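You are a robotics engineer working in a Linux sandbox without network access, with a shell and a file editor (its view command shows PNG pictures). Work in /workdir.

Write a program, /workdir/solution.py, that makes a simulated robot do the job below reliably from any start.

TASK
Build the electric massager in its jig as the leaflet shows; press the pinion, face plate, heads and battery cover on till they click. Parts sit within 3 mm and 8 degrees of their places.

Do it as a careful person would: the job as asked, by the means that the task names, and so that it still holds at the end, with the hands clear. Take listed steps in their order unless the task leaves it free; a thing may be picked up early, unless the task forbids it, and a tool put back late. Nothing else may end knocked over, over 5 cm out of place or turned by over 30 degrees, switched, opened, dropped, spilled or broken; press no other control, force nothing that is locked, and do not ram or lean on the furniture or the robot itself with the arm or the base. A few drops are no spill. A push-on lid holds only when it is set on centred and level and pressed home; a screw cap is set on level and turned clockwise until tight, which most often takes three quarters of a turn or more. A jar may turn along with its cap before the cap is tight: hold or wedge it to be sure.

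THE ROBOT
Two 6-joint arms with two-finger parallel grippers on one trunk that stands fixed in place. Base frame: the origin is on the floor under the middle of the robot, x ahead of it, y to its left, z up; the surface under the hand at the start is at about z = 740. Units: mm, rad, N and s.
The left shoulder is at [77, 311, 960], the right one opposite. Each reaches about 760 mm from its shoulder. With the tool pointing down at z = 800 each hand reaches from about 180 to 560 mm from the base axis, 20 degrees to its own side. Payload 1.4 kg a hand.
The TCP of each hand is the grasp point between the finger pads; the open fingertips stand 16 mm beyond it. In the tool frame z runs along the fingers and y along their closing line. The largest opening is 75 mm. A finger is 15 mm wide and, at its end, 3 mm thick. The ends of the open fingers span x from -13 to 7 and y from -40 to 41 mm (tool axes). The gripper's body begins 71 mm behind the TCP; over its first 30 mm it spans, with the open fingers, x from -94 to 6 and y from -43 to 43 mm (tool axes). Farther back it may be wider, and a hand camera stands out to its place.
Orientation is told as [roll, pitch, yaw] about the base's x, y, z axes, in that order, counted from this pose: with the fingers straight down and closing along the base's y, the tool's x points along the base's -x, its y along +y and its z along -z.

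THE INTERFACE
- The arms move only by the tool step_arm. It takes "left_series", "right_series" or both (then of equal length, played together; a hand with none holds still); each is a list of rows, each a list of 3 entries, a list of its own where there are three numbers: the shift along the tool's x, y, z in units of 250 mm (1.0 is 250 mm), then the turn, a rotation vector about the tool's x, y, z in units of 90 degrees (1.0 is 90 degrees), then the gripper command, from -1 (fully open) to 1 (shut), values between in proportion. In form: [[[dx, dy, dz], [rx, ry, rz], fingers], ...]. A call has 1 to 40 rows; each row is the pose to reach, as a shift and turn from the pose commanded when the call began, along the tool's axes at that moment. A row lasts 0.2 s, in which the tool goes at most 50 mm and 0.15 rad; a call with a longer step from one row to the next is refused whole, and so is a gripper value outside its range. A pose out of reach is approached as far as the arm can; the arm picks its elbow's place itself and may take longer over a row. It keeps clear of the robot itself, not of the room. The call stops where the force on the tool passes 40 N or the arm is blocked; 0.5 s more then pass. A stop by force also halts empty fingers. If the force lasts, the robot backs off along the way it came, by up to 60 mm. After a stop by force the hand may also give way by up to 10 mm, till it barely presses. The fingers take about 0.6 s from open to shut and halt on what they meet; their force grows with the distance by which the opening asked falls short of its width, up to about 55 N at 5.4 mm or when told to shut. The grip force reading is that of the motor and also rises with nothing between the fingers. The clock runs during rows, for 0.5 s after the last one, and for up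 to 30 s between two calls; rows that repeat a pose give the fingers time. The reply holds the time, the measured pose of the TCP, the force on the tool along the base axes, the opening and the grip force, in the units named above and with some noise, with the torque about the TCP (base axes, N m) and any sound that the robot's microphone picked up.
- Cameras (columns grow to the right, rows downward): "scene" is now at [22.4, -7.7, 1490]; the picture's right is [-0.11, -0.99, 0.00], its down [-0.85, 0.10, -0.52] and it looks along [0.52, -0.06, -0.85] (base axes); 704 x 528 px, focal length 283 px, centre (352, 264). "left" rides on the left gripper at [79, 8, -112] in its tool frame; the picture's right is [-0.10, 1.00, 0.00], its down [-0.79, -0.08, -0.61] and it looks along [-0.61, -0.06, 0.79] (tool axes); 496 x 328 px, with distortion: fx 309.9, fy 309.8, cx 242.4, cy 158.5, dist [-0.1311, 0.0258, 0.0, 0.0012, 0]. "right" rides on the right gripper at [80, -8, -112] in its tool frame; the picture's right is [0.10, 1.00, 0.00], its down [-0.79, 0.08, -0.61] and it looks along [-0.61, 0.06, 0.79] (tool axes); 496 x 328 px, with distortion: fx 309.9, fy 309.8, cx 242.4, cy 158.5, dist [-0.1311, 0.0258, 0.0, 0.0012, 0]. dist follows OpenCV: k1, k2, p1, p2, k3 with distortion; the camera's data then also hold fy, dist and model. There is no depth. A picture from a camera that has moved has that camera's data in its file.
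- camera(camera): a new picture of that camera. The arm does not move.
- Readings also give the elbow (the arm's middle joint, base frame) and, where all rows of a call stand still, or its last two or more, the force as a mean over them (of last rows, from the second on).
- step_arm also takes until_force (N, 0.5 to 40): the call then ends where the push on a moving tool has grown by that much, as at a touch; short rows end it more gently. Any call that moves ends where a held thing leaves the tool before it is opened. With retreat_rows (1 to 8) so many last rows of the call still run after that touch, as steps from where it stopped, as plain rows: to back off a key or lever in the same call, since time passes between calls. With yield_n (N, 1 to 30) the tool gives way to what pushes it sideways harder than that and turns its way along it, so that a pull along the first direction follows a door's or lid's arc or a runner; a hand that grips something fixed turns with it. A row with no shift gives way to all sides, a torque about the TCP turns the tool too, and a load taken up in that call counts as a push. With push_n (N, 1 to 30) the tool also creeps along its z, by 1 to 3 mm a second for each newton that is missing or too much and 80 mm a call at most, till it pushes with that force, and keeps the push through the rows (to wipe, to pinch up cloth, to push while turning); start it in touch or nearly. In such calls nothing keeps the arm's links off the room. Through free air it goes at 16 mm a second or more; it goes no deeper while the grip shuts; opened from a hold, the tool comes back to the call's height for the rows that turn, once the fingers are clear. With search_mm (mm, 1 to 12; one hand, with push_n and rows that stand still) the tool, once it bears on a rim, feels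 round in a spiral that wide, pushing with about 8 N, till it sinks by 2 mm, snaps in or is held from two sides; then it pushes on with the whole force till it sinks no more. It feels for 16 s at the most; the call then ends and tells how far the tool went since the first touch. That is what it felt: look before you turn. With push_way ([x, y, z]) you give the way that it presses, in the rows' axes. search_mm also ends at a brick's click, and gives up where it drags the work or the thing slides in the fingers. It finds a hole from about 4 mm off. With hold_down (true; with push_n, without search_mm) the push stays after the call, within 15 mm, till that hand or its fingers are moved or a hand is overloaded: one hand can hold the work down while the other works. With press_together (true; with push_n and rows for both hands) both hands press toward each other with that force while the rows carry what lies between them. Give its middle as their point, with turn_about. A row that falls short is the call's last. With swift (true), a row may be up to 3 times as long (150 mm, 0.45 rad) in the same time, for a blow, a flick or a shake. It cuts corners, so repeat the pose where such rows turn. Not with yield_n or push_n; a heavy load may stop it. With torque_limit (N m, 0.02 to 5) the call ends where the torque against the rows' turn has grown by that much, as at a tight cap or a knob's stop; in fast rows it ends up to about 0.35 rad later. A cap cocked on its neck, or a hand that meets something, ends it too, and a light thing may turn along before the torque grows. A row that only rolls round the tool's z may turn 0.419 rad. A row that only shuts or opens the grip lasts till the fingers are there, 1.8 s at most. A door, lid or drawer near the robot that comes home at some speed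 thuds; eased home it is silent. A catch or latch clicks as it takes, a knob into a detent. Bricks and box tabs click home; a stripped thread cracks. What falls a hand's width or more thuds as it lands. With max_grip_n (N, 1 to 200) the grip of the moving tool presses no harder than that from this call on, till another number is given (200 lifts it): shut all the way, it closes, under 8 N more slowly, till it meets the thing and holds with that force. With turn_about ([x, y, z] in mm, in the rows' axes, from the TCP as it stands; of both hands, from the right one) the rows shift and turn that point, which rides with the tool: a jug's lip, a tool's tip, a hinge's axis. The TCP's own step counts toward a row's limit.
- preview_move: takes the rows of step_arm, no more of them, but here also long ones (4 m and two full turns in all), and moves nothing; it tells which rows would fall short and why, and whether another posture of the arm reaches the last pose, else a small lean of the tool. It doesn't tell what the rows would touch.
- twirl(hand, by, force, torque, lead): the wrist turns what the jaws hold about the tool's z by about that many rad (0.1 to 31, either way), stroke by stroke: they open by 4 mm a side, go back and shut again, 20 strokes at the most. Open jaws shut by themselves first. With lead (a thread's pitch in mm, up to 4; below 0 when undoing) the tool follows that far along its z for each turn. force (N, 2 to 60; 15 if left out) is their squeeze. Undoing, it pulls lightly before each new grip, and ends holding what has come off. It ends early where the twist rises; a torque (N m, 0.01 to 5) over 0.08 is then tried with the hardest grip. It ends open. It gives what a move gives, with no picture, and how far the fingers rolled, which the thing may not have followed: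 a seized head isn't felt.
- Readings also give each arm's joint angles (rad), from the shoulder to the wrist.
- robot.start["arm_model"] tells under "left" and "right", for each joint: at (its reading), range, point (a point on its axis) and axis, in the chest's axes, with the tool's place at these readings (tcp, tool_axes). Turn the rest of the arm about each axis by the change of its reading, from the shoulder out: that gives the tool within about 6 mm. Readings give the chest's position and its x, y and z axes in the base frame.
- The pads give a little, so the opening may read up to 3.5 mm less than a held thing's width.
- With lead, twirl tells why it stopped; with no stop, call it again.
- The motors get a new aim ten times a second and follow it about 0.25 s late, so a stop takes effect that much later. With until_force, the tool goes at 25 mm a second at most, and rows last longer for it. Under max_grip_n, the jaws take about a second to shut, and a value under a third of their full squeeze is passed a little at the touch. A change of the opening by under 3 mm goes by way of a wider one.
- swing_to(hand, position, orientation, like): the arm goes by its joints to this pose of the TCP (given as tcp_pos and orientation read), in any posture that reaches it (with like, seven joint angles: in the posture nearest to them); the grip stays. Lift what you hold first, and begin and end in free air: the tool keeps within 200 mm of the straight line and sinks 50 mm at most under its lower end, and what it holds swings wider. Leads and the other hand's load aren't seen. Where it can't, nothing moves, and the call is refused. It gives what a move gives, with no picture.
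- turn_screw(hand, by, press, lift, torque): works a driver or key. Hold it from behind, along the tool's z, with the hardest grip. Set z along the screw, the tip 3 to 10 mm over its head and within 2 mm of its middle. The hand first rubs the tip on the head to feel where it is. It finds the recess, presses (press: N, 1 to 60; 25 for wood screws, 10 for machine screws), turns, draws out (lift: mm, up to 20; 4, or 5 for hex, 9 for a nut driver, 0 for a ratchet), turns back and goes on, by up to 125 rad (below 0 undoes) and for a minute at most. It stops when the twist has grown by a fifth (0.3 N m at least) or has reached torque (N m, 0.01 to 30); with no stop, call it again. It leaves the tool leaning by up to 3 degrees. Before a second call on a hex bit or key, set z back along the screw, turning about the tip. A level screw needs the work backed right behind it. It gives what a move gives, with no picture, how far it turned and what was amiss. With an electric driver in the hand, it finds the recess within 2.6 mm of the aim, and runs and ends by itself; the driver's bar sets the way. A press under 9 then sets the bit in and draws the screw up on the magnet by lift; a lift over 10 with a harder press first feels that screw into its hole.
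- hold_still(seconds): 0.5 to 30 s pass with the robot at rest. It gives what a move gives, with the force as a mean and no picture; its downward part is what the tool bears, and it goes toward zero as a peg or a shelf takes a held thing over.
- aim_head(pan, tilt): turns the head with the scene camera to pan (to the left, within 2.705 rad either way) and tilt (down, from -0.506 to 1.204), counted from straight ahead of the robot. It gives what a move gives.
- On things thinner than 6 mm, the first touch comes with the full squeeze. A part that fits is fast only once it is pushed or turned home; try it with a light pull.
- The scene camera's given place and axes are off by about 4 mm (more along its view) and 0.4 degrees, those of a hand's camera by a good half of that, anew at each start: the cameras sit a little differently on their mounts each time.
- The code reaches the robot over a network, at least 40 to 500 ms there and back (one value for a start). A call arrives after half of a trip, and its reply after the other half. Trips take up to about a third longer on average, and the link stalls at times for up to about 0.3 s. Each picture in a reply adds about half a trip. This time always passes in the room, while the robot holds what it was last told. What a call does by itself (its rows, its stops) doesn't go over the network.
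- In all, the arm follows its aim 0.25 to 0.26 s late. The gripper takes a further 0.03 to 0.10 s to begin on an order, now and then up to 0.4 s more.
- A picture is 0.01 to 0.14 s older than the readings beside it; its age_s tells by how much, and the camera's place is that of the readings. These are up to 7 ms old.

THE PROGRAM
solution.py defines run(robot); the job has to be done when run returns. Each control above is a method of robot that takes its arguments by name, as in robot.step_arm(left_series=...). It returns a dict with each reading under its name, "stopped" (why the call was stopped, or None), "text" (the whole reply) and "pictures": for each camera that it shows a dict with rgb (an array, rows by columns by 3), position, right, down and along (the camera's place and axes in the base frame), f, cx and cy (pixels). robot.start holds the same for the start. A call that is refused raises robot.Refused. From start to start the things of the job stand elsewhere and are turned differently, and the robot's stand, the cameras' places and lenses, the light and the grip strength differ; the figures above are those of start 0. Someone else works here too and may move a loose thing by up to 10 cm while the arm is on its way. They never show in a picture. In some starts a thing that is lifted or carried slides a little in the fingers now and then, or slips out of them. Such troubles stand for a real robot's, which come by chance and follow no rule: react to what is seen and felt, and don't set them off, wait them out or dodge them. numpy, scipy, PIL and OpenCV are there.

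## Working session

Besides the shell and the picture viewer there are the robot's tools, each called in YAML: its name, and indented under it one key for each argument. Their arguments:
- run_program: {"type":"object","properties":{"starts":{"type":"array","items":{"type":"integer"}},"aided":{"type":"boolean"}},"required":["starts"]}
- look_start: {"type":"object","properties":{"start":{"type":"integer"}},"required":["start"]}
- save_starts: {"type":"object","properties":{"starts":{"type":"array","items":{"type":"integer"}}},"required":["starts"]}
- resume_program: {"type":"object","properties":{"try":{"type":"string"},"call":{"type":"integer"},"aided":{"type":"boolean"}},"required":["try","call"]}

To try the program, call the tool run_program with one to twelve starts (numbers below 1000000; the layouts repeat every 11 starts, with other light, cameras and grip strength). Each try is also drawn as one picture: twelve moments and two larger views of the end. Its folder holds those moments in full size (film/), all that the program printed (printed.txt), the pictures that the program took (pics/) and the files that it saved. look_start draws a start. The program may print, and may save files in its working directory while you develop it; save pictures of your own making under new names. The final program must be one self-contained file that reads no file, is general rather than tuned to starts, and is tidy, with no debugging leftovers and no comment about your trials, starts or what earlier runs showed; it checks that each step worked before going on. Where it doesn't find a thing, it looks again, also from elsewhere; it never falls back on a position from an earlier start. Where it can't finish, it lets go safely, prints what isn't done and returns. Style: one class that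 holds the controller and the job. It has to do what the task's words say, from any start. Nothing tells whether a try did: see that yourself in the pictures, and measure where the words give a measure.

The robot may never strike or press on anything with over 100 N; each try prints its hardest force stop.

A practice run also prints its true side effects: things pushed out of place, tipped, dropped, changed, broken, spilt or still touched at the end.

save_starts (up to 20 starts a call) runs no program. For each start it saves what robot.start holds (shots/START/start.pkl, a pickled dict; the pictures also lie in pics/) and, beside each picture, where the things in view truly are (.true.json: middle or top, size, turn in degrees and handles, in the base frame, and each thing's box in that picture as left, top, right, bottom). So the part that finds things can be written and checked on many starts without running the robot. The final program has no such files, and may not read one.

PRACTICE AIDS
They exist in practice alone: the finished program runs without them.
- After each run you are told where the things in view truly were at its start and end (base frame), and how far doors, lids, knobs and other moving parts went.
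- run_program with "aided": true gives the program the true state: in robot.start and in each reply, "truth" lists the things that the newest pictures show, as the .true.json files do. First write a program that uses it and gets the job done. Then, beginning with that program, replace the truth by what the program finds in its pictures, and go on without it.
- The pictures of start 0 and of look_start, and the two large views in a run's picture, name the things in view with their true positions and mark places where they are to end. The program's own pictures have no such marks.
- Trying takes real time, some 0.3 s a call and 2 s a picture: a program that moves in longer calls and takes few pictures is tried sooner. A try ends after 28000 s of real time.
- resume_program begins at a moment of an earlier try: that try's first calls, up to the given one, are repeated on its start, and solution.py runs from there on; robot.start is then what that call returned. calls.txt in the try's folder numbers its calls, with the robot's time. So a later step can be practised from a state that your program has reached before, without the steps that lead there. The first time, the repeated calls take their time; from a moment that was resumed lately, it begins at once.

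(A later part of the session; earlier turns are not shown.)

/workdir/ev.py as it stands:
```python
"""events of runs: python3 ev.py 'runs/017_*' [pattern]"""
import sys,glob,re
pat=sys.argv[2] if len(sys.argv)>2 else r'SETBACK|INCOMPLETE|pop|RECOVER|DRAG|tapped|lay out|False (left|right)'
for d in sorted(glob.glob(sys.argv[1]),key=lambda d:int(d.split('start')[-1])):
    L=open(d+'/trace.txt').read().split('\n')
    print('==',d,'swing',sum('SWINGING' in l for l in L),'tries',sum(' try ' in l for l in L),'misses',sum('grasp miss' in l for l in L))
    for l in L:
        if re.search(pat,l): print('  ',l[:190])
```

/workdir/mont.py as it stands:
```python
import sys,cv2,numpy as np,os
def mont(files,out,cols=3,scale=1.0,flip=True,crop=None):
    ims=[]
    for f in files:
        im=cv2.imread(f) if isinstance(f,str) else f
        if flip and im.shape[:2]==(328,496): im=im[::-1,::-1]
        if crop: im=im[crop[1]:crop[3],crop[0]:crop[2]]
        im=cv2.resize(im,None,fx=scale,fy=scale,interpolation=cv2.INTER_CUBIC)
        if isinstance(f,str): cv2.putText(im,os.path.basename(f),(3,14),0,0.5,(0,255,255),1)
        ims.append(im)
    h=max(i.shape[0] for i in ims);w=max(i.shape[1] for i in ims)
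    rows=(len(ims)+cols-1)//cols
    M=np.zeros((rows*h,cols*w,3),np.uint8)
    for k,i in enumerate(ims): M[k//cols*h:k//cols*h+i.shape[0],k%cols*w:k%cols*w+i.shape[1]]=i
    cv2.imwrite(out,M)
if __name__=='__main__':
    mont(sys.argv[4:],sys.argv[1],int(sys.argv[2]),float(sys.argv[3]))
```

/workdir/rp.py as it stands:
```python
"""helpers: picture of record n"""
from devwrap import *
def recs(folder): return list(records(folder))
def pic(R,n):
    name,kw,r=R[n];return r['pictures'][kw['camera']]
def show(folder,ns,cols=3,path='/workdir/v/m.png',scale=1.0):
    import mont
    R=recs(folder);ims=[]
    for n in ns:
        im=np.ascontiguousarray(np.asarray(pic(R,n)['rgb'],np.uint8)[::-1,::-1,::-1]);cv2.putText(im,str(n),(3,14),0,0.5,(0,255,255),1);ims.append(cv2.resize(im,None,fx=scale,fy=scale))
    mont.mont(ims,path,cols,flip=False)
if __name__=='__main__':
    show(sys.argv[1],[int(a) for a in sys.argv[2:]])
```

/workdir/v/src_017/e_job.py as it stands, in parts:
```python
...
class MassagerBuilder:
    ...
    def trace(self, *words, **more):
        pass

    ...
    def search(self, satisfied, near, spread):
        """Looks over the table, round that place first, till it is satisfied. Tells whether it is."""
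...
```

```bash
cd /workdir; python3 ev.py 'runs/017_*'
```

```text
== runs/017_start33 swing 0 tries 15 misses 42
   165 t395 INCOMPLETE stopped in row 3 (right hand): the arm was blocked; the commanded pose is now the measured one 14.3  | stops so far: 1 / stopped in row 3 (right hand): the arm was blocke
   201 t477 SETBACK the head isn't where it was 
   279 t646 SETBACK the hand doesn't get to the head 
   307 t702 PLAN switch False left 16 25.0 [1.0 1.0] [8.9 9.9] 2.4 [429.9 415.2] [370.0 0.00] 
== runs/017_start34 swing 0 tries 16 misses 42
   104 t288 SETBACK the gear isn't where it was 
   324 t778 PLAN battery False left 42 30.0 [1.0 1.0] [13.4 14.4] 2.9 [614.9 263.7] [390.0 0.00] 
== runs/017_start35 swing 0 tries 14 misses 39
   139 t363 PLAN gear False left 12 50.0 [0.35 1.0] [10.7 11.2] 2.8 [737.4 376.9] [510.0 300.0] 
   173 t439 PLAN face plate False right 16 35.0 [0.81 1.0] [11.4 12.4] 2.9 [653.0 -97.3] [410.0 120.0] 
   294 t738 INCOMPLETE stopped in row 4 (right hand): the arm was blocked; the commanded pose is now the measured one 24.8  | stops so far: 1 / stopped in row 4 (right hand): the arm was blocke
   297 t744 PLAN switch False left 42 40.0 [0.98 1.0] [10.3 10.0] 2.0 [649.0 490.7] [410.0 40.0] 
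   334 t838 PLAN battery False right 18 25.0 [1.0 1.0] [13.3 14.4] 2.1 [509.9 -54.2] [390.0 0.00] 
   369 t937 HEARD pop 
   378 t956 tapped face plate [1.6 1.3 -1.4] [-3.5 1.2 5.7] 3 
   379 t957 tapped face plate [1.2 2.7 -2.0] [0.20 0.10 9.2] 6 
== runs/017_start36 swing 10 tries 14 misses 33
   194 t535 DRAG right [-99.0 -14.4 0.00] 55.0 1.0 
   278 t759 INCOMPLETE stopped in row 4 (right hand): the arm was blocked; the commanded pose is now the measured one 24.5  | stops so far: 1 / stopped in row 4 (right hand): the arm was blocke
   306 t833 SETBACK the head isn't where it was 
   336 t896 PLAN switch False left 42 40.0 [0.57 1.0] [11.3 10.0] 2.3 [710.3 248.4] [410.0 -20.0] 
   375 t986 PLAN battery False left 18 25.0 [1.0 1.0] [13.4 14.4] 2.2 [444.0 201.7] [410.0 -20.0] 
   378 t999 SETBACK the battery isn't where it was 
   381 t1005 PLAN battery False left 42 25.0 [1.0 1.0] [13.4 14.4] 2.2 [450.4 197.5] [410.0 -20.0] 
   413 t1079 HEARD pop 
   423 t1106 tapped face plate [1.8 0.69 0.21] [0.30 0.60 6.6] 3 
== runs/017_start37 swing 10 tries 17 misses 47
    51 t169 PLAN motor False left 24 44.0 [0.72 1.0] [15.0 15.0] 2.2 [656.3 38.5] [430.0 40.0] 
   117 t310 tapped pinion [-0.78 0.53 -4.9] [1.1 0.40 2.8] 3 
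   118 t311 tapped pinion [0.26 1.1 -10.7] [-0.80 -0.40 3.7] 6 
   128 t328 tapped pinion [0.37 0.56 -5.2] [0.80 -0.60 1.5] 3 
   129 t329 tapped pinion [1.1 0.73 -10.6] [1.2 -0.30 4.5] 6 
   310 t696 PLAN switch False right 42 47.0 [0.58 1.0] [6.1 10.0] 2.2 [679.3 -42.2] [430.0 -540.0] 
   350 t788 SETBACK the housing isn't seen 
   350 t788 RECOVER battery 40.8 40.8 [441.1 -343.0 823.4] 
   374 t841 SETBACK the housing isn't seen 
   374 t841 RECOVER battery 40.8 40.8 [440.7 -344.1 812.4] 
   408 t910 HEARD pop 
   417 t926 tapped face plate [0.23 -1.0 0.11] [0.90 0.10 6.8] 3 
   429 t950 SETBACK the housing isn't seen 
   429 t950 RECOVER battery cover 55.0 55.0 [442.1 -340.7 841.7] 
   458 t1000 SETBACK the housing isn't seen 
   458 t1000 RECOVER battery cover 55.0 55.0 [441.0 -353.6 840.2] 
   480 t1040 SETBACK the housing isn't seen 
   480 t1040 RECOVER battery cover 55.0 55.0 [441.9 -340.8 841.8] 
   502 t1079 SETBACK the housing isn't seen 
   502 t1079 RECOVER battery cover 55.0 55.0 [441.8 -340.3 839.6] 
   524 t1119 SETBACK the housing isn't seen 
   524 t1119 RECOVER battery cover 55.0 55.0 [441.5 -342.1 840.1] 
   547 t1158 SETBACK the housing isn't seen 
   547 t1158 RECOVER battery cover 55.0 55.0 [440.5 -341.1 839.1] 
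   575 t1207 SETBACK the housing isn't seen 
   575 t1207 RECOVER battery cover 55.0 55.0 [442.2 -340.7 844.1] 
   603 t1257 SETBACK the housing isn't seen 
   603 t1257 RECOVER battery cover 55.0 55.0 [440.9 -341.3 842.7] 
   625 t1297 SETBACK the housing isn't seen 
   625 t1297 RECOVER battery cover 55.0 55.0 [442.7 -339.9 840.8] 
   648 t1336 SETBACK the housing isn't seen 
   648 t1336 RECOVER battery cover 55.0 55.0 [442.4 -340.3 841.4] 
== runs/017_start38 swing 0 tries 14 misses 23
   243 t553 PLAN switch False left 16 25.0 [1.0 1.0] [8.9 9.9] 2.4 [566.9 394.7] [370.0 0.00] 
   296 t672 SETBACK the battery cover isn't where it was 
== runs/017_start39 swing 8 tries 17 misses 41
   162 t379 INCOMPLETE stopped in row 9 (left hand): the force on the tool passed its limit at 40 N (the readings are from after the stop); the commanded pose is now the measured one 23.5  | st
   162 t379 SETBACK the left arm was stopped on its way 
   165 t383 PLAN gear False left 12 44.0 [0.37 1.0] [15.0 15.0] 2.9 [683.5 34.8] [390.0 80.0] 
   188 t432 SETBACK the gear isn't where it was 
   350 t748 PLAN battery False right 18 35.0 [0.35 1.0] [0.49 14.4] 2.8 [639.9 -26.5] [490.0 -260.0] 
== runs/017_start40 swing 3 tries 14 misses 25
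== runs/017_start41 swing 0 tries 14 misses 30
    87 t265 SETBACK the pinion isn't where it was 
   248 t611 PLAN head False right 26 40.0 [0.66 1.0] [4.6 6.0] 2.9 [630.3 -1.1] [370.0 0.00] 
== runs/017_start42 swing 23 tries 88 misses 59
    49 t170 SETBACK the motor isn't where it was 
    99 t282 tapped pinion [0.12 -0.47 -6.3] [-1.0 0.60 2.6] 3 
   100 t283 tapped pinion [1.5 -1.2 -11.8] [1.6 -1.0 4.3] 6 
   110 t302 tapped pinion [0.48 1.1 -7.4] [0.80 -1.0 1.9] 3 
   343 t816 HEARD pop 
   352 t834 tapped face plate [0.54 0.51 -0.85] [0.10 0.20 5.7] 3 
   353 t835 tapped face plate [0.23 0.21 -1.5] [0.00 1.0 7.9] 6 
   363 t866 INCOMPLETE stopped in row 40 (right hand): the held thing left the tool; the commanded pose is now the measured one 0.00  | heard: thud / stopped in row 40 (right hand): the held th
   363 t866 SETBACK the battery cover slipped out 
   363 t866 RECOVER battery cover 0.00 54.7 [499.3 0.64 896.0] 
   384 t919 SETBACK the housing isn't seen 
   384 t919 RECOVER battery cover 54.7 54.7 [496.2 48.0 836.4] 
   473 t1119 SETBACK the battery cover won't go in 
   473 t1119 RECOVER battery cover 54.7 54.7 [493.4 34.7 826.0] 
   501 t1187 SETBACK the housing isn't seen 
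   501 t1187 RECOVER battery cover 54.7 54.7 [497.3 48.4 845.9] 
   572 t1366 SETBACK the battery cover won't go in 
   572 t1366 RECOVER battery cover 52.7 52.7 [476.7 38.6 825.7] 
   645 t1550 SETBACK the battery cover won't go in 
   645 t1550 RECOVER battery cover 52.7 52.7 [478.9 36.2 824.6] 
   669 t1612 SETBACK the housing isn't seen 
   669 t1612 RECOVER battery cover 54.7 54.7 [497.5 46.7 845.4] 
   739 t1792 SETBACK the battery cover won't go in 
   739 t1792 RECOVER battery cover 52.7 52.7 [475.1 39.4 826.7] 
   808 t1969 SETBACK the battery cover won't go in 
   808 t1969 RECOVER battery cover 52.7 52.7 [477.6 37.4 827.5] 
   837 t2041 SETBACK the housing isn't seen 
   837 t2041 RECOVER battery cover 54.7 54.7 [495.4 46.5 844.1] 
== runs/017_start43 swing 0 tries 0 misses 1
    55 t167 INCOMPLETE stopped in row 12 (left hand): the held thing left the tool; the commanded pose is now the measured one 0.00  | stopped in row 12 (left hand): the held thing left the too
    55 t167 SETBACK the motor slipped out 
    55 t167 RECOVER motor 0.00 22.4 [344.7 232.6 906.8] 
```

```bash
cd /workdir && tail -n 22 runs/017_start43/trace.txt | cut -c1-260; echo; grep -A32 "PLAN pinion" runs/017_start37/trace.txt | cut -c1-200 | head -n 50; echo; grep -A32 "PLAN pinion" runs/017_start42/trace.txt | cut -c1-200| head -n 40
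```

```text
 15 t41 new gear [579.9 246.9] 0.81 [] 
 15 t41 new head [426.9 201.9] 0.47 [255.8] 
 15 t41 new head [373.3 183.6] 0.57 [235.9 55.4] 
 15 t41 calibrated 6 [-0.09 0.62 0.71 -2.1 -0.52 2.9 -0.22 0.41 0.27] [-7.0 -5.1 7.5] [0.91 3.4 2.6 0.02 -0.01 -0.00] [487.1 110.9 740.0] 0.06 
 28 t83 new motor [301.0 247.2] 0.61 [] 
 28 t83 new gear [520.5 299.1] 0.85 [79.0] 
 28 t83 calibrated 6 [0.22 0.18 0.15 -1.9 1.3 2.5 -0.08 0.24 0.17] [-9.6 -3.6 2.4] [-1.9 -0.35 2.0 -0.04 0.01 0.02] [488.7 113.2 740.0] 0.17 
 32 t97 new battery cover [470.3 -223.7] 0.81 [] 
 35 t105 new gear [330.9 311.3] 0.64 [257.2 190.1] 
 35 t105 new switch [399.8 392.3] 0.75 [] 
 35 t105 new pinion [574.2 348.6] 0.62 [] 
 37 t111 new gear [674.6 475.9] 0.72 [247.8 230.2 381.1] 
 48 t145 new head [401.2 -248.6] 0.71 [200.3 452.9 434.0] 
 48 t145 found 14 1 
 48 t145 PLAN motor True left 24 25.0 [1.0 1.0] [15.0 1.8] 2.3 [298.6 247.4] [488.7 113.2] 
 51 t158 sight motor 0.55 True 150 [-1.4 -3.7 2.6 0.08 0.01 -0.01] 
 53 t163 sight motor 0.57 True 150 [-0.30 0.27 0.29 0.07 0.18 0.05] 
 53 t163 grasp miss [0.93 0.87 1.2 -0.17 -0.40 0.06] 
 54 t164 gripped 22.4 53.9 
 55 t167 INCOMPLETE stopped in row 12 (left hand): the held thing left the tool; the commanded pose is now the measured one 0.00  | stopped in row 12 (left hand): the held thing left the tool; the commanded pose is now the measured one
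 55 t167 SETBACK the motor slipped out 
 55 t167 RECOVER motor 0.00 22.4 [344.7 232.6 906.8] 

 86 t251 PLAN pinion True right 12 25.0 [1.0 1.0] [6.9 5.2] 2.9 [354.6 -238.7] [440.3 -281.9] 
 88 t256 sight pinion 0.74 True 89 [-0.59 -1.8 -0.83 0.00 0.04 12.4] 
 90 t260 sight pinion 0.68 True 89 [0.29 -0.61 0.20 0.00 -0.01 0.93] 
 90 t260 grasp miss [0.09 -1.3 1.1 -0.42 -0.09 0.08] 
 91 t262 gripped 9.8 60.5 
 93 t266 held 0.60 0.59 [-0.02 0.61 0.33 0.46 0.09 0.39] [-0.06 1.7 -1.8 -0.10 0.06 -0.39] 
 93 t266 align [0.89 5.0 19.5 0.45 -0.22 -0.00] [0.00 0.00 0.00] 
 95 t270 held 0.64 0.61 [-0.13 0.76 0.47 0.41 0.14 0.34] [-0.05 1.8 -1.8 -0.12 0.04 -0.34] 
 95 t270 align [1.8 -0.97 11.5 0.10 0.13 -0.00] [0.00 0.00 0.00] 
 97 t274 held 0.60 0.59 [-0.19 0.98 0.64 0.30 0.10 0.20] [-0.02 1.8 -1.7 -0.16 0.05 -0.20] 
 97 t274 align [1.2 -0.45 10.9 0.06 -0.21 -0.00] [0.00 0.00 0.00] 
 97 t274 try [-0.70 -0.03 0.00] [0.00 0.00 -0.00] 
 98 t278 lowered [0.67 0.01 6.6] [0.70 -0.10 4.5] 
 99 t280 urged [1.1 -0.50 6.3] [-1.1 0.60 7.8] 
100 t281 home [1.7 -0.75 6.0] [-0.60 0.20 12.0] 
101 t282 pressed [1.4 -0.45 6.1] [-0.40 -0.80 9.9] 6 
102 t284 pressed [1.1 0.28 5.7] [0.20 0.10 13.0] 10 
103 t285 pressed [0.87 0.88 4.9] [-0.80 -0.20 16.5] 14 
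104 t286 pressed [0.89 1.4 4.3] [1.0 0.80 20.1] 18 
105 t288 pressed [-0.85 1.5 2.7] [-0.30 -0.70 24.5] 22 
106 t289 pressed [-2.6 1.9 -0.06] [0.00 0.20 27.4] 26 
106 t289 release 8.0 
113 t304 SWINGING [-0.44 -0.66 -1.9 -0.12 0.06 -0.09] 
117 t310 tapped pinion [-0.78 0.53 -4.9] [1.1 0.40 2.8] 3 
118 t311 tapped pinion [0.26 1.1 -10.7] [-0.80 -0.40 3.7] 6 
128 t328 tapped pinion [0.37 0.56 -5.2] [0.80 -0.60 1.5] 3 
129 t329 tapped pinion [1.1 0.73 -10.6] [1.2 -0.30 4.5] 6 
132 t334 PLAN gear True right 12 25.0 [1.0 1.0] [10.3 5.2] 3.0 [527.0 -145.8] [458.3 -263.9] 
134 t338 sight gear 0.71 True 151 [1.0 1.4 1.6 0.06 -0.09 5.7] 
136 t342 sight gear 0.67 True 133 [0.15 -0.58 -0.10 0.03 -0.10 -0.22] 
136 t342 grasp miss [-0.07 1.4 -0.08 0.04 0.04 0.02] 
137 t344 gripped 10.6 60.2 
139 t348 SWINGING [0.47 -0.91 -1.2 -0.17 0.03 -0.03] 

 70 t216 PLAN pinion True left 12 25.0 [1.0 1.0] [8.0 5.2] 2.9 [412.1 197.5] [494.5 115.1] 
 72 t224 sight pinion 0.61 True 89 [2.3 2.8 0.56 0.03 0.02 0.71] 
 74 t228 sight pinion 0.62 True 88 [0.40 -2.3 -0.22 -0.00 0.01 -0.90] 
 74 t228 grasp miss [1.0 -2.0 0.40 -0.21 0.08 -0.29] 
 76 t232 sight pinion 0.63 True 89 [0.31 0.12 -0.47 0.01 0.06 -0.06] 
 76 t232 grasp miss [0.61 0.42 0.04 0.13 -0.24 0.02] 
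 77 t234 gripped 10.2 58.0 
 79 t241 held 0.70 0.68 [-0.25 -0.53 -0.42 0.47 0.34 -1.9] [-0.37 0.23 -0.44 0.11 -0.05 1.9] 
 79 t241 align [2.5 2.7 21.4 0.62 -0.47 0.00] [0.00 0.00 0.00] 
 81 t245 held 0.66 0.65 [-0.24 -0.32 -0.27 0.62 0.31 -1.8] [-0.37 0.29 -0.46 0.09 -0.06 1.8] 
 81 t245 align [0.68 0.59 11.9 -0.11 -0.30 0.00] [0.00 0.00 0.00] 
 81 t245 try [-0.64 0.27 0.00] [0.00 0.00 -0.00] 
 82 t250 lowered [1.9 0.09 7.7] [0.10 1.3 5.2] 
 83 t251 urged [2.0 -0.00 7.2] [-0.30 0.90 5.6] 
 84 t253 pressed [1.7 0.48 6.4] [1.2 0.60 9.2] 6 
 85 t254 pressed [1.6 0.66 5.2] [1.8 0.00 12.1] 10 
 86 t256 pressed [0.95 0.51 4.4] [-0.90 -0.40 16.0] 14 
 87 t257 pressed [0.12 0.46 3.1] [-0.20 1.4 20.5] 18 
 88 t259 pressed [-3.1 0.62 0.71] [-0.10 0.50 23.5] 22 
 89 t260 pressed [-5.6 1.1 -4.3] [0.50 0.40 26.4] 26 
 89 t260 release 8.0 
 99 t282 tapped pinion [0.12 -0.47 -6.3] [-1.0 0.60 2.6] 3 
100 t283 tapped pinion [1.5 -1.2 -11.8] [1.6 -1.0 4.3] 6 
110 t302 tapped pinion [0.48 1.1 -7.4] [0.80 -1.0 1.9] 3 
113 t307 PLAN gear True left 12 25.0 [1.0 1.0] [15.0 5.2] 3.0 [357.3 269.4] [512.6 133.1] 
115 t314 sight gear 0.70 True 150 [-1.7 4.2 -0.99 0.07 0.20 -1.8] 
117 t318 sight gear 0.66 True 135 [0.36 -0.23 0.29 -0.11 0.13 -0.14] 
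117 t318 grasp miss [0.57 0.97 1.5 0.36 0.01 0.06] 
119 t322 sight gear 0.69 True 138 [-0.04 -0.47 -0.60 -0.01 0.12 0.01] 
119 t322 grasp miss [-0.02 0.14 0.29 0.19 -0.18 -0.01] 
120 t324 gripped 10.9 58.4 
123 t335 held 0.71 0.70 [0.03 0.34 0.23 0.21 -0.00 0.03] [0.02 0.18 0.19 0.04 -0.03 -0.03] 
123 t335 align [3.4 2.1 31.3 0.41 -0.08 0.00] [0.00 0.00 0.00] 
```

View /workdir/runs/017_start43/film.png

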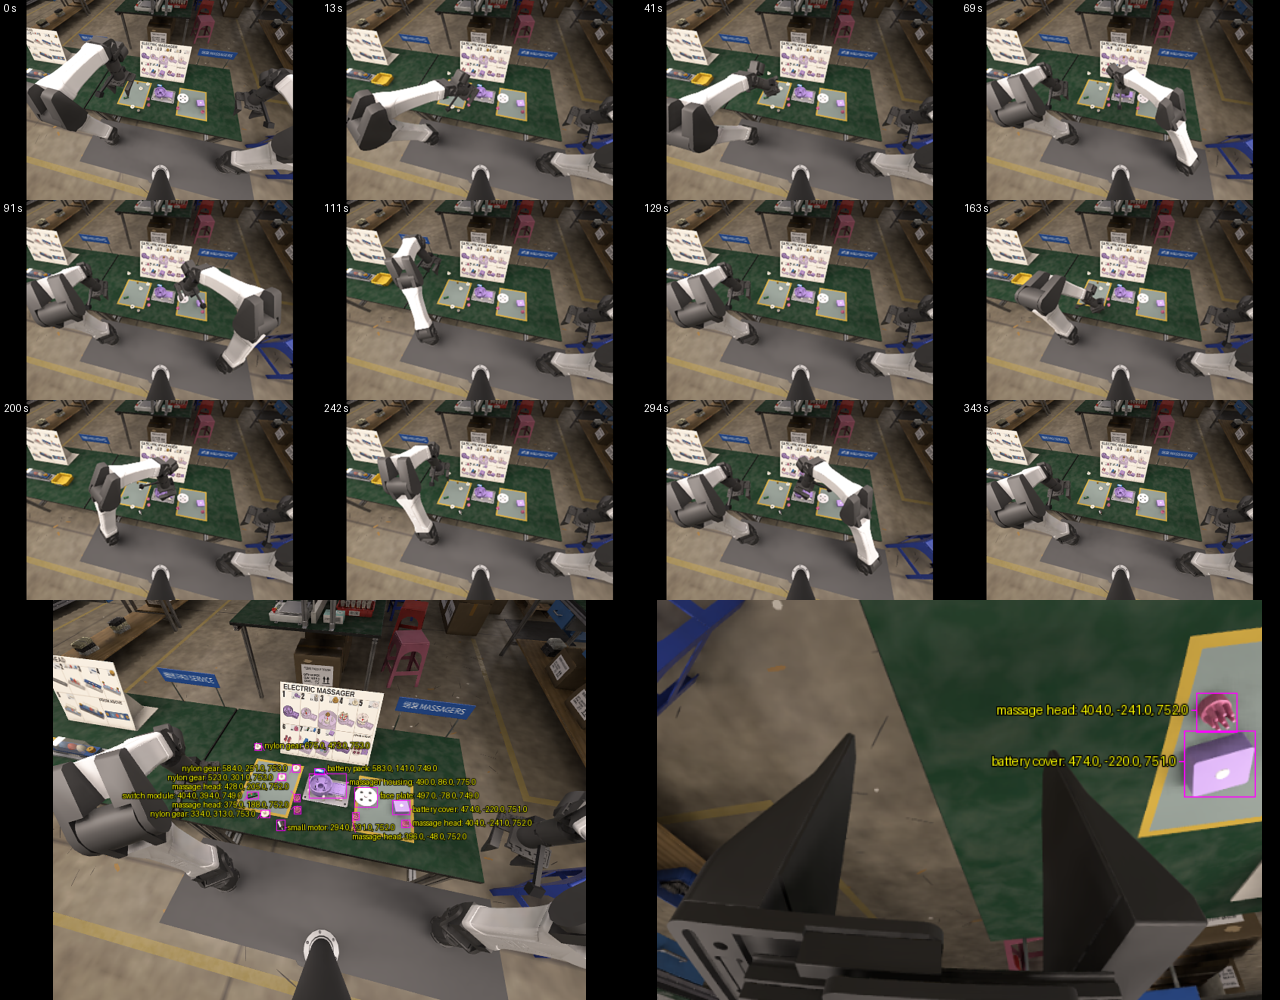

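```bash
cd /workdir && cat > an12.py <<'EOF'
"""insertion sequences: python3 an12.py 'runs/017_*' pinion"""
import sys,glob,re
num=r'-?\d+\.?\d*'
for d in sorted(glob.glob(sys.argv[1]),key=lambda d:int(d.split('start')[-1])):
    cur=None;out=[]
    for l in open(d+'/trace.txt'):
        w=l.split()
        m=re.search(r'PLAN (.*?) (True|False) (\w+) (\d+) (\S+)',l)
        if m:
            cur=m.group(1) if m.group(2)=='True' else None
            if cur==sys.argv[2]: out.append(f'\n{d[-2:]} #{w[0]} {m.group(3)[0]} w{m.group(4)} L{m.group(5)[:2]}:')
        if cur!=sys.argv[2]: continue
        v=re.findall(r'\[([^\]]*)\]',l);v=[[float(x) for x in re.findall(num,a)] for a in v]
        if w[2]=='try': out.append('\n    >' if out[-1][0]!='\n' else '>')
        if w[2]=='lowered': out.append(f'L({v[0][0]:.1f},{v[0][1]:.1f}){v[0][2]:.1f}/{v[1][2]:.0f}')
        if w[2] in('urged','home','pressed'): out.append(f'{w[2][0]}{v[0][2]:.1f}/{v[1][2]:.0f}')
        if w[2]=='HEARD': out.append(w[3].upper())
        if w[2]=='SETBACK': out.append('SETBACK')
        if w[2]=='rests': out.append('rests'+str(v[0][:3]))
    print(' '.join(out),end='')
print()
EOF
python3 an12.py 'runs/01[67]_*' pinion; python3 an12.py 'runs/01[67]_*' 'face plate';python3 an12.py 'runs/01[67]_*' head; OMP_NUM_THREADS=1 python3 rp.py runs/017_start37 97 112 115 125 139 141
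```

```text
23 #60 r w12 L40: SETBACK 
23 #88 r w12 L40: SETBACK 
23 #95 r w12 L40: SETBACK 
23 #123 r w12 L44: SETBACK 
23 #133 r w12 L40: SETBACK 
23 #157 r w12 L44: SETBACK 
23 #167 r w12 L44: > L(2.1,1.0)7.1/2 SNAP u-0.1/0 p-3.7/8
29 #66 l w12 L35: > L(0.5,0.3)2.2/1 h-0.1/1 SNAP p-3.4/7 p-5.5/10
33 #55 l w12 L25: > L(1.6,-1.7)4.5/1 h-1.3/2 SNAP p-3.8/6 p-5.5/15
34 #56 r w12 L40: > L(1.9,1.1)6.4/3 SNAP u-0.4/2 p-3.6/9
35 #61 l w12 L44: > L(0.1,0.2)1.3/0 h0.0/3 SNAP p-2.3/6 p-3.2/11
36 #103 l w12 L35: > L(1.0,-0.9)3.0/2 SNAP h-1.2/-1 p-3.8/8
37 #86 r w12 L25: > L(0.7,0.0)6.6/4 u6.3/8 h6.0/12 p6.1/10 p5.7/13 p4.9/16 p4.3/20 p2.7/24 p-0.1/27
38 #56 l w12 L35: > L(0.6,-1.1)5.2/0 h-0.7/2 SNAP p-3.1/7 p-3.9/13
39 #70 l w12 L35: > L(1.2,-1.8)7.1/2 u1.1/1 h-0.4/2 SNAP p-3.6/6 p-5.0/12
40 #63 l w12 L35: > L(0.4,-0.5)2.0/1 h0.1/2 SNAP p-3.3/9 p-5.5/13
41 #85 l w12 L30: SETBACK 
41 #95 l w12 L30: > L(0.3,-0.6)8.2/3 SNAP u-0.3/1 p-1.4/7
42 #70 l w12 L25: > L(1.9,0.1)7.7/5 u7.2/6 p6.4/9 p5.2/12 p4.4/16 p3.1/20 p0.7/24 p-4.3/26

23 #272 r w16 L35: > L(-0.2,-0.9)6.6/1 h1.4/2 SNAP p-2.1/7 p-4.2/14
29 #170 r w16 L25: > L(-0.4,0.1)6.1/0 h1.2/2 SNAP p-1.1/7 p-2.1/11
33 #148 r w16 L30: > L(-0.7,1.0)12.6/6 u12.4/7 p11.1/10 p9.4/10 p7.3/16 p4.4/19 p12.8/4 
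    > L(-2.4,-0.9)5.2/2 SNAP h-0.5/5 p-2.6/10
34 #190 r w16 L35: > L(-0.2,0.9)6.9/0 h1.7/3 SNAP p-1.9/6 p-3.5/12
35 #188 l w16 L30: > L(-0.2,-0.8)7.2/1 h1.0/3 SNAP p-1.0/7 p-1.3/12
36 #207 r w16 L40: > L(-0.7,-0.9)5.7/1 h0.9/2 SNAP p-2.5/8 p-4.3/13
37 #223 r w16 L25: > L(-1.0,0.4)6.0/0 SNAP h1.2/3 p0.7/7
38 #150 r w16 L25: > L(-0.5,-0.3)12.7/6 u9.6/1 SNAP h-0.2/5 p-1.0/9
39 #208 r w16 L25: > L(0.1,-0.3)8.3/0 h0.9/1 SNAP p-1.4/8 p-2.7/12
40 #155 r w16 L25: > L(-0.7,-0.9)7.1/1 h0.8/2 SNAP p-1.1/7 p-2.3/12
41 #189 r w16 L35: > L(-0.8,0.2)7.5/0 h1.0/4 SNAP p-1.5/9 p-2.8/13
42 #187 l w16 L35: > L(-0.1,-0.2)5.6/1 h1.8/4 SNAP p-0.3/8 p-1.4/12

23 #289 r w26 L35: > L(-0.3,0.9)6.1/3 u5.1/4 h3.7/5 SNAP p-2.1/6 p-5.0/11 
23 #306 l w26 L40: > L(0.1,-0.9)5.3/3 u4.9/4 h3.3/4 p-0.0/7 SNAP p-4.9/13 p-6.0/18 
23 #333 r w26 L35: > L(0.6,0.1)5.1/3 h2.9/5 p-0.0/6 SNAP p-4.7/9 p-7.4/16 
23 #360 r w26 L35: > L(0.8,0.6)5.8/2 u4.7/4 h3.7/6 p0.8/6 SNAP p-4.0/10 p-7.0/16
29 #187 r w26 L25: > L(0.7,1.4)4.8/4 h3.3/5 p-0.0/7 SNAP p-2.9/11 p-4.2/15 
29 #206 r w26 L25: > L(1.0,-0.0)5.4/3 u4.5/4 h3.0/7 p0.3/6 SNAP p-2.5/12 p-3.8/15 
29 #226 r w26 L25: > L(-0.5,0.4)7.2/6 u5.7/4 p2.5/5 SNAP p-1.6/9 p-3.0/15 
29 #245 r w26 L35: > L(1.1,0.9)5.2/2 h3.8/5 p0.9/8 SNAP p-2.9/13 p-4.4/18
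33 #173 r w26 L35: > L(1.3,1.3)4.2/2 h2.7/4 p-0.8/8 SNAP p-5.3/12 p-8.1/15 
33 #198 l w26 L40: SETBACK 
33 #204 r w26 L35: > L(-0.2,-0.6)6.7/4 u4.7/4 h2.2/7 SNAP p-2.1/8 p-4.2/14 
33 #232 r w26 L35: > L(-1.3,-2.7)6.5/5 u5.8/7 p4.6/9 p3.0/11 p0.9/14 SNAP p-8.1/19 p-11.3/23 
33 #267 r w26 L35: SETBACK 
33 #282 r w26 L35: > L(1.0,-0.8)5.0/2 h3.6/6 p0.3/8 SNAP p-3.9/12 p-5.6/16
34 #210 r w26 L35: > L(0.1,1.8)5.4/2 u4.5/3 h2.0/7 SNAP p-2.5/7 p-5.6/13 
34 #231 l w26 L40: > L(0.8,-0.1)4.9/2 h3.1/5 p0.1/7 SNAP p-3.9/12 p-4.9/15 
34 #253 r w26 L35: > L(0.6,1.6)6.6/3 u6.0/6 p4.1/6 SNAP p-4.8/9 p-7.4/16 
34 #271 r w26 L35: > L(0.4,0.3)5.6/3 u4.5/5 h3.3/5 p0.8/7 SNAP p-4.1/9 p-6.8/16
35 #207 l w26 L35: > L(0.3,-0.4)5.2/3 u4.8/4 h3.5/5 p1.8/6 SNAP p-2.7/10 p-3.5/16 
35 #231 l w26 L35: > L(0.8,-0.3)5.2/3 u4.6/3 h2.6/7 p0.0/7 SNAP p-2.9/12 p-3.9/16 
35 #255 l w26 L25: > L(0.3,-0.2)5.4/2 u4.6/4 h3.4/6 SNAP p-0.0/6 p-1.9/14 
35 #274 r w26 L44: > L(0.3,1.8)6.8/2 u4.9/4 h4.1/6 p0.3/9 SNAP p-4.8/13 p0.1/3
36 #225 l w26 L40: > L(1.0,-0.3)4.4/2 h3.7/4 p0.3/8 SNAP p-4.9/12 p-7.6/15 
36 #255 r w26 L40: > L(0.3,1.2)5.6/2 u5.0/1 h3.0/4 p-0.8/7 SNAP p-5.6/10 p-1.3/2 
36 #281 l w26 L30: > L(0.5,-0.9)5.2/2 u4.5/4 h2.7/6 SNAP p-2.2/5 p-3.9/13 
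36 #303 r w26 L35: SETBACK 
36 #309 r w26 L35: > L(0.8,-0.1)3.9/4 h1.9/6 p-0.4/8 SNAP p-4.9/11 p-7.2/17
37 #240 r w26 L25: > L(0.4,0.4)5.6/4 u4.0/6 SNAP h1.1/7 p-0.5/9 
37 #256 r w26 L25: > L(-1.0,-0.7)5.0/4 h3.8/6 p2.6/7 SNAP p-1.1/10 p-2.1/16 
37 #275 r w26 L25: > L(0.2,-0.3)5.5/3 u4.0/5 h1.4/8 SNAP p-0.5/7 p-1.4/12 
37 #294 r w26 L35: > L(0.1,0.5)5.7/4 u4.1/6 SNAP h0.2/9 p-0.1/8
38 #167 r w26 L30: > L(1.1,0.2)6.2/2 u5.1/3 h3.9/4 p1.6/6 SNAP p-2.8/10 p-3.9/17 
38 #187 r w26 L35: > L(0.7,0.1)6.0/3 u5.5/4 h4.2/6 p1.8/8 SNAP p-2.4/12 p-3.6/17 
38 #207 r w26 L30: > L(0.8,0.4)5.0/4 h3.6/6 p2.2/7 SNAP p-1.7/14 p-3.2/16 
38 #224 r w26 L35: > L(0.7,0.5)5.9/3 u5.0/4 h3.6/6 SNAP p0.2/6 p-2.2/12
39 #227 r w26 L30: > L(0.1,0.1)4.8/3 h3.9/5 p-0.3/6 SNAP p-4.2/12 p-6.3/16 
39 #250 l w26 L40: > L(-0.2,-0.4)5.4/3 u4.7/4 h3.4/5 SNAP p-2.5/7 p-4.7/11 
39 #270 r w26 L30: > L(0.7,0.3)5.0/2 h3.6/5 p0.2/6 SNAP p-3.8/12 p-5.5/16 
39 #290 r w26 L35: > L(0.3,0.3)5.3/2 u4.5/5 h3.0/6 p0.7/8 SNAP p-3.4/10 p-5.5/16
40 #176 r w26 L25: > L(0.7,1.1)4.4/3 h3.6/6 p-0.1/6 SNAP p-3.1/12 p-4.8/15 
40 #197 r w26 L25: > L(0.5,0.7)4.8/3 h3.9/5 p1.9/7 SNAP p-2.6/11 p-3.6/17 
40 #216 r w26 L25: > L(0.8,0.3)5.7/3 u5.0/5 h2.8/7 SNAP p-0.3/5 p-1.6/12 
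40 #241 r w26 L35: > L(1.1,0.4)5.0/4 h4.1/6 p1.5/7 SNAP p-2.6/12 p-4.1/16
41 #206 l w26 L35: > L(0.2,-0.2)5.5/3 u4.8/4 h4.5/5 SNAP p-0.5/6 p-1.5/11 
41 #228 r w26 L40: > L(0.0,1.2)6.6/2 u6.1/3 p1.8/8 SNAP p-2.8/12 p-4.7/16 
41 #268 l w26 L25: > L(1.0,-0.9)5.2/3 h4.7/4 p2.4/7 SNAP p-0.9/12 p-1.6/17 
41 #288 r w26 L44: > L(0.3,0.8)6.4/2 u5.4/4 h3.6/6 p1.0/7 SNAP p-3.2/11 p-5.5/16
42 #207 l w26 L25: > L(0.2,-0.7)4.9/4 h3.7/5 SNAP p-0.6/6 p-2.4/13 
42 #225 l w26 L25: > L(0.1,-0.8)6.0/2 u4.8/4 h3.3/6 p1.3/7 SNAP p-2.2/10 p-3.4/15 
42 #243 l w26 L25: > L(0.3,-0.1)5.8/3 u4.5/5 h3.2/7 p1.5/6 SNAP p-1.4/12 p-2.7/16 
42 #262 r w26 L35: > L(1.2,0.4)5.0/2 h3.8/4 p1.5/8 SNAP p-2.3/13 p-3.2/17Traceback (most recent call last):
  File "/workdir/rp.py", line 13, in <module>
    show(sys.argv[1],[int(a) for a in sys.argv[2:]])
    ~~~~^^^^^^^^^^^^^^^^^^^^^^^^^^^^^^^^^^^^^^^^^^^^
  File "/workdir/rp.py", line 10, in show
    im=np.ascontiguousarray(np.asarray(pic(R,n)['rgb'],np.uint8)[::-1,::-1,::-1]);cv2.putText(im,str(n),(3,14),0,0.5,(0,255,255),1);ims.append(cv2.resize(im,None,fx=scale,fy=scale))
                                       ~~~^^^^^
  File "/workdir/rp.py", line 5, in pic
    name,kw,r=R[n];return r['pictures'][kw['camera']]
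                                        ~~^^^^^^^^^^
KeyError: 'camera'
```

View /workdir/v/m.png

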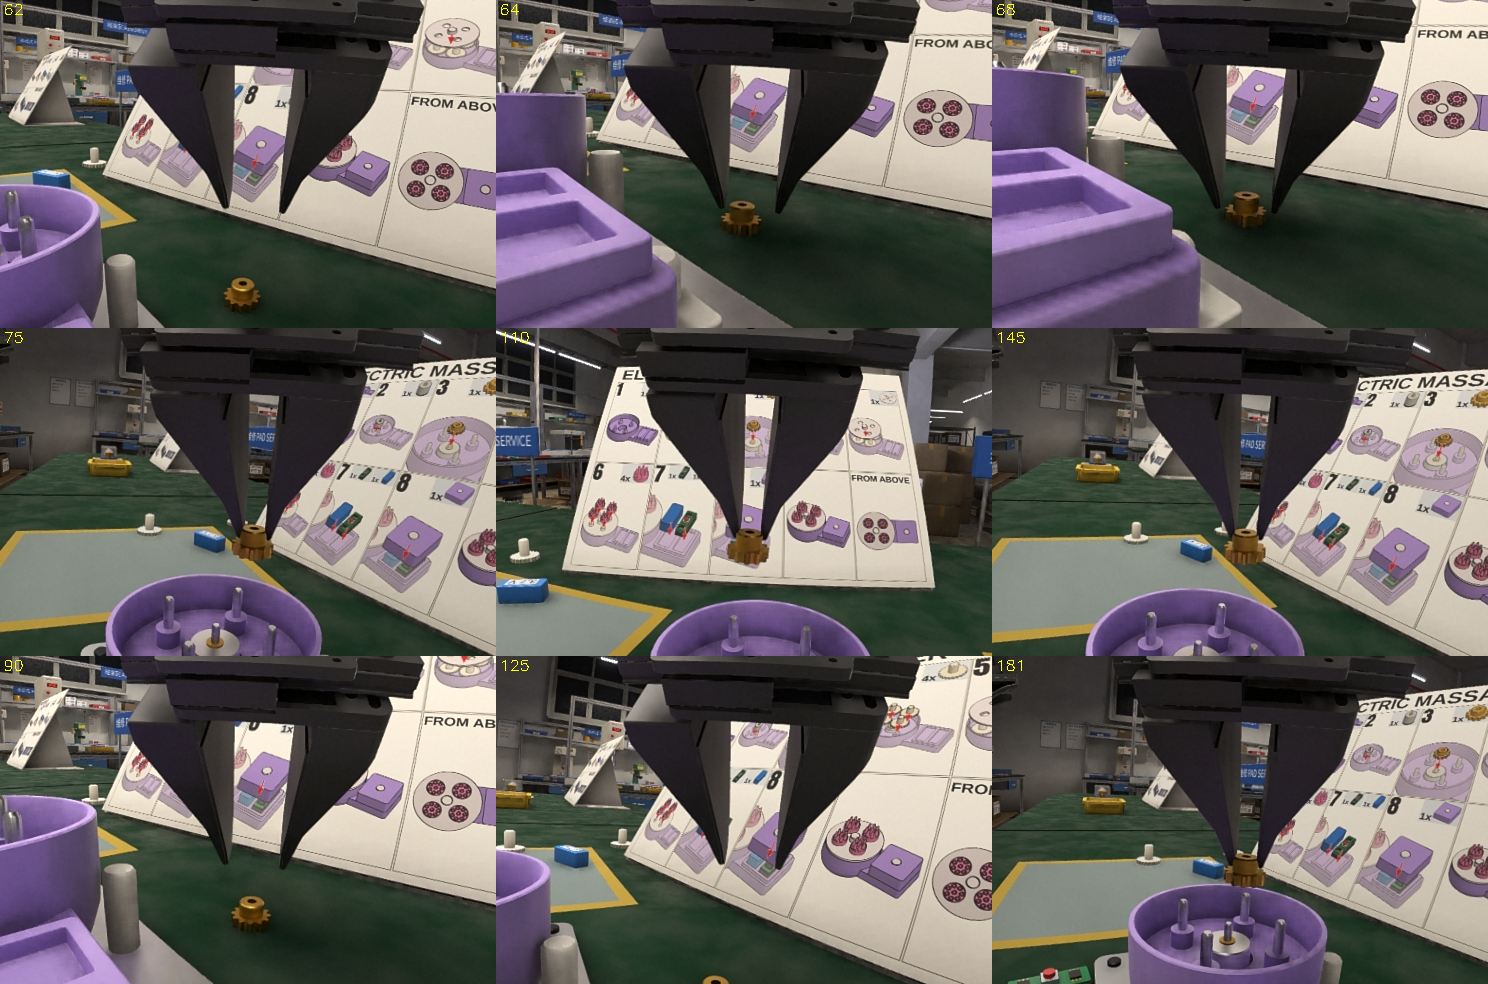

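```bash
cd /workdir && python3 - <<'EOF'
s=open('rp.py').read()
s=s.replace("    name,kw,r=R[n];return","    while R[n][0]!='camera': n+=1\n    name,kw,r=R[n];return")
s=s.replace("im=np.ascontiguousarray(np.asarray(pic(R,n)['rgb'],np.uint8)[::-1,::-1,::-1]);","im=np.ascontiguousarray(np.asarray(pic(R,n)['rgb'],np.uint8)[::-1,::-1,::-1][crop[1]:crop[3],crop[0]:crop[2]]);").replace("scale=1.0):","scale=1.0,crop=(0,0,704,528)):")
s=s.replace("    show(sys.argv[1],[int(a) for a in sys.argv[2:]])","    z=sys.argv[1]=='-z';a=sys.argv[1+z:]\n    show(a[0],[int(x) for x in a[1:]],*((4,'/workdir/v/m.png',1.6,(140,128,360,328)) if z else ()))")
open('rp.py','w').write(s)
EOF
OMP_NUM_THREADS=1 python3 rp.py -z runs/017_start37 90 97 112 115 && cp v/m.png v/m1.png && OMP_NUM_THREADS=1 python3 rp.py -z runs/017_start42 76 81 95 106 && python3 mont.py v/m.png 1 1.0 v/m1.png v/m.png
```

```text
(no output)
```

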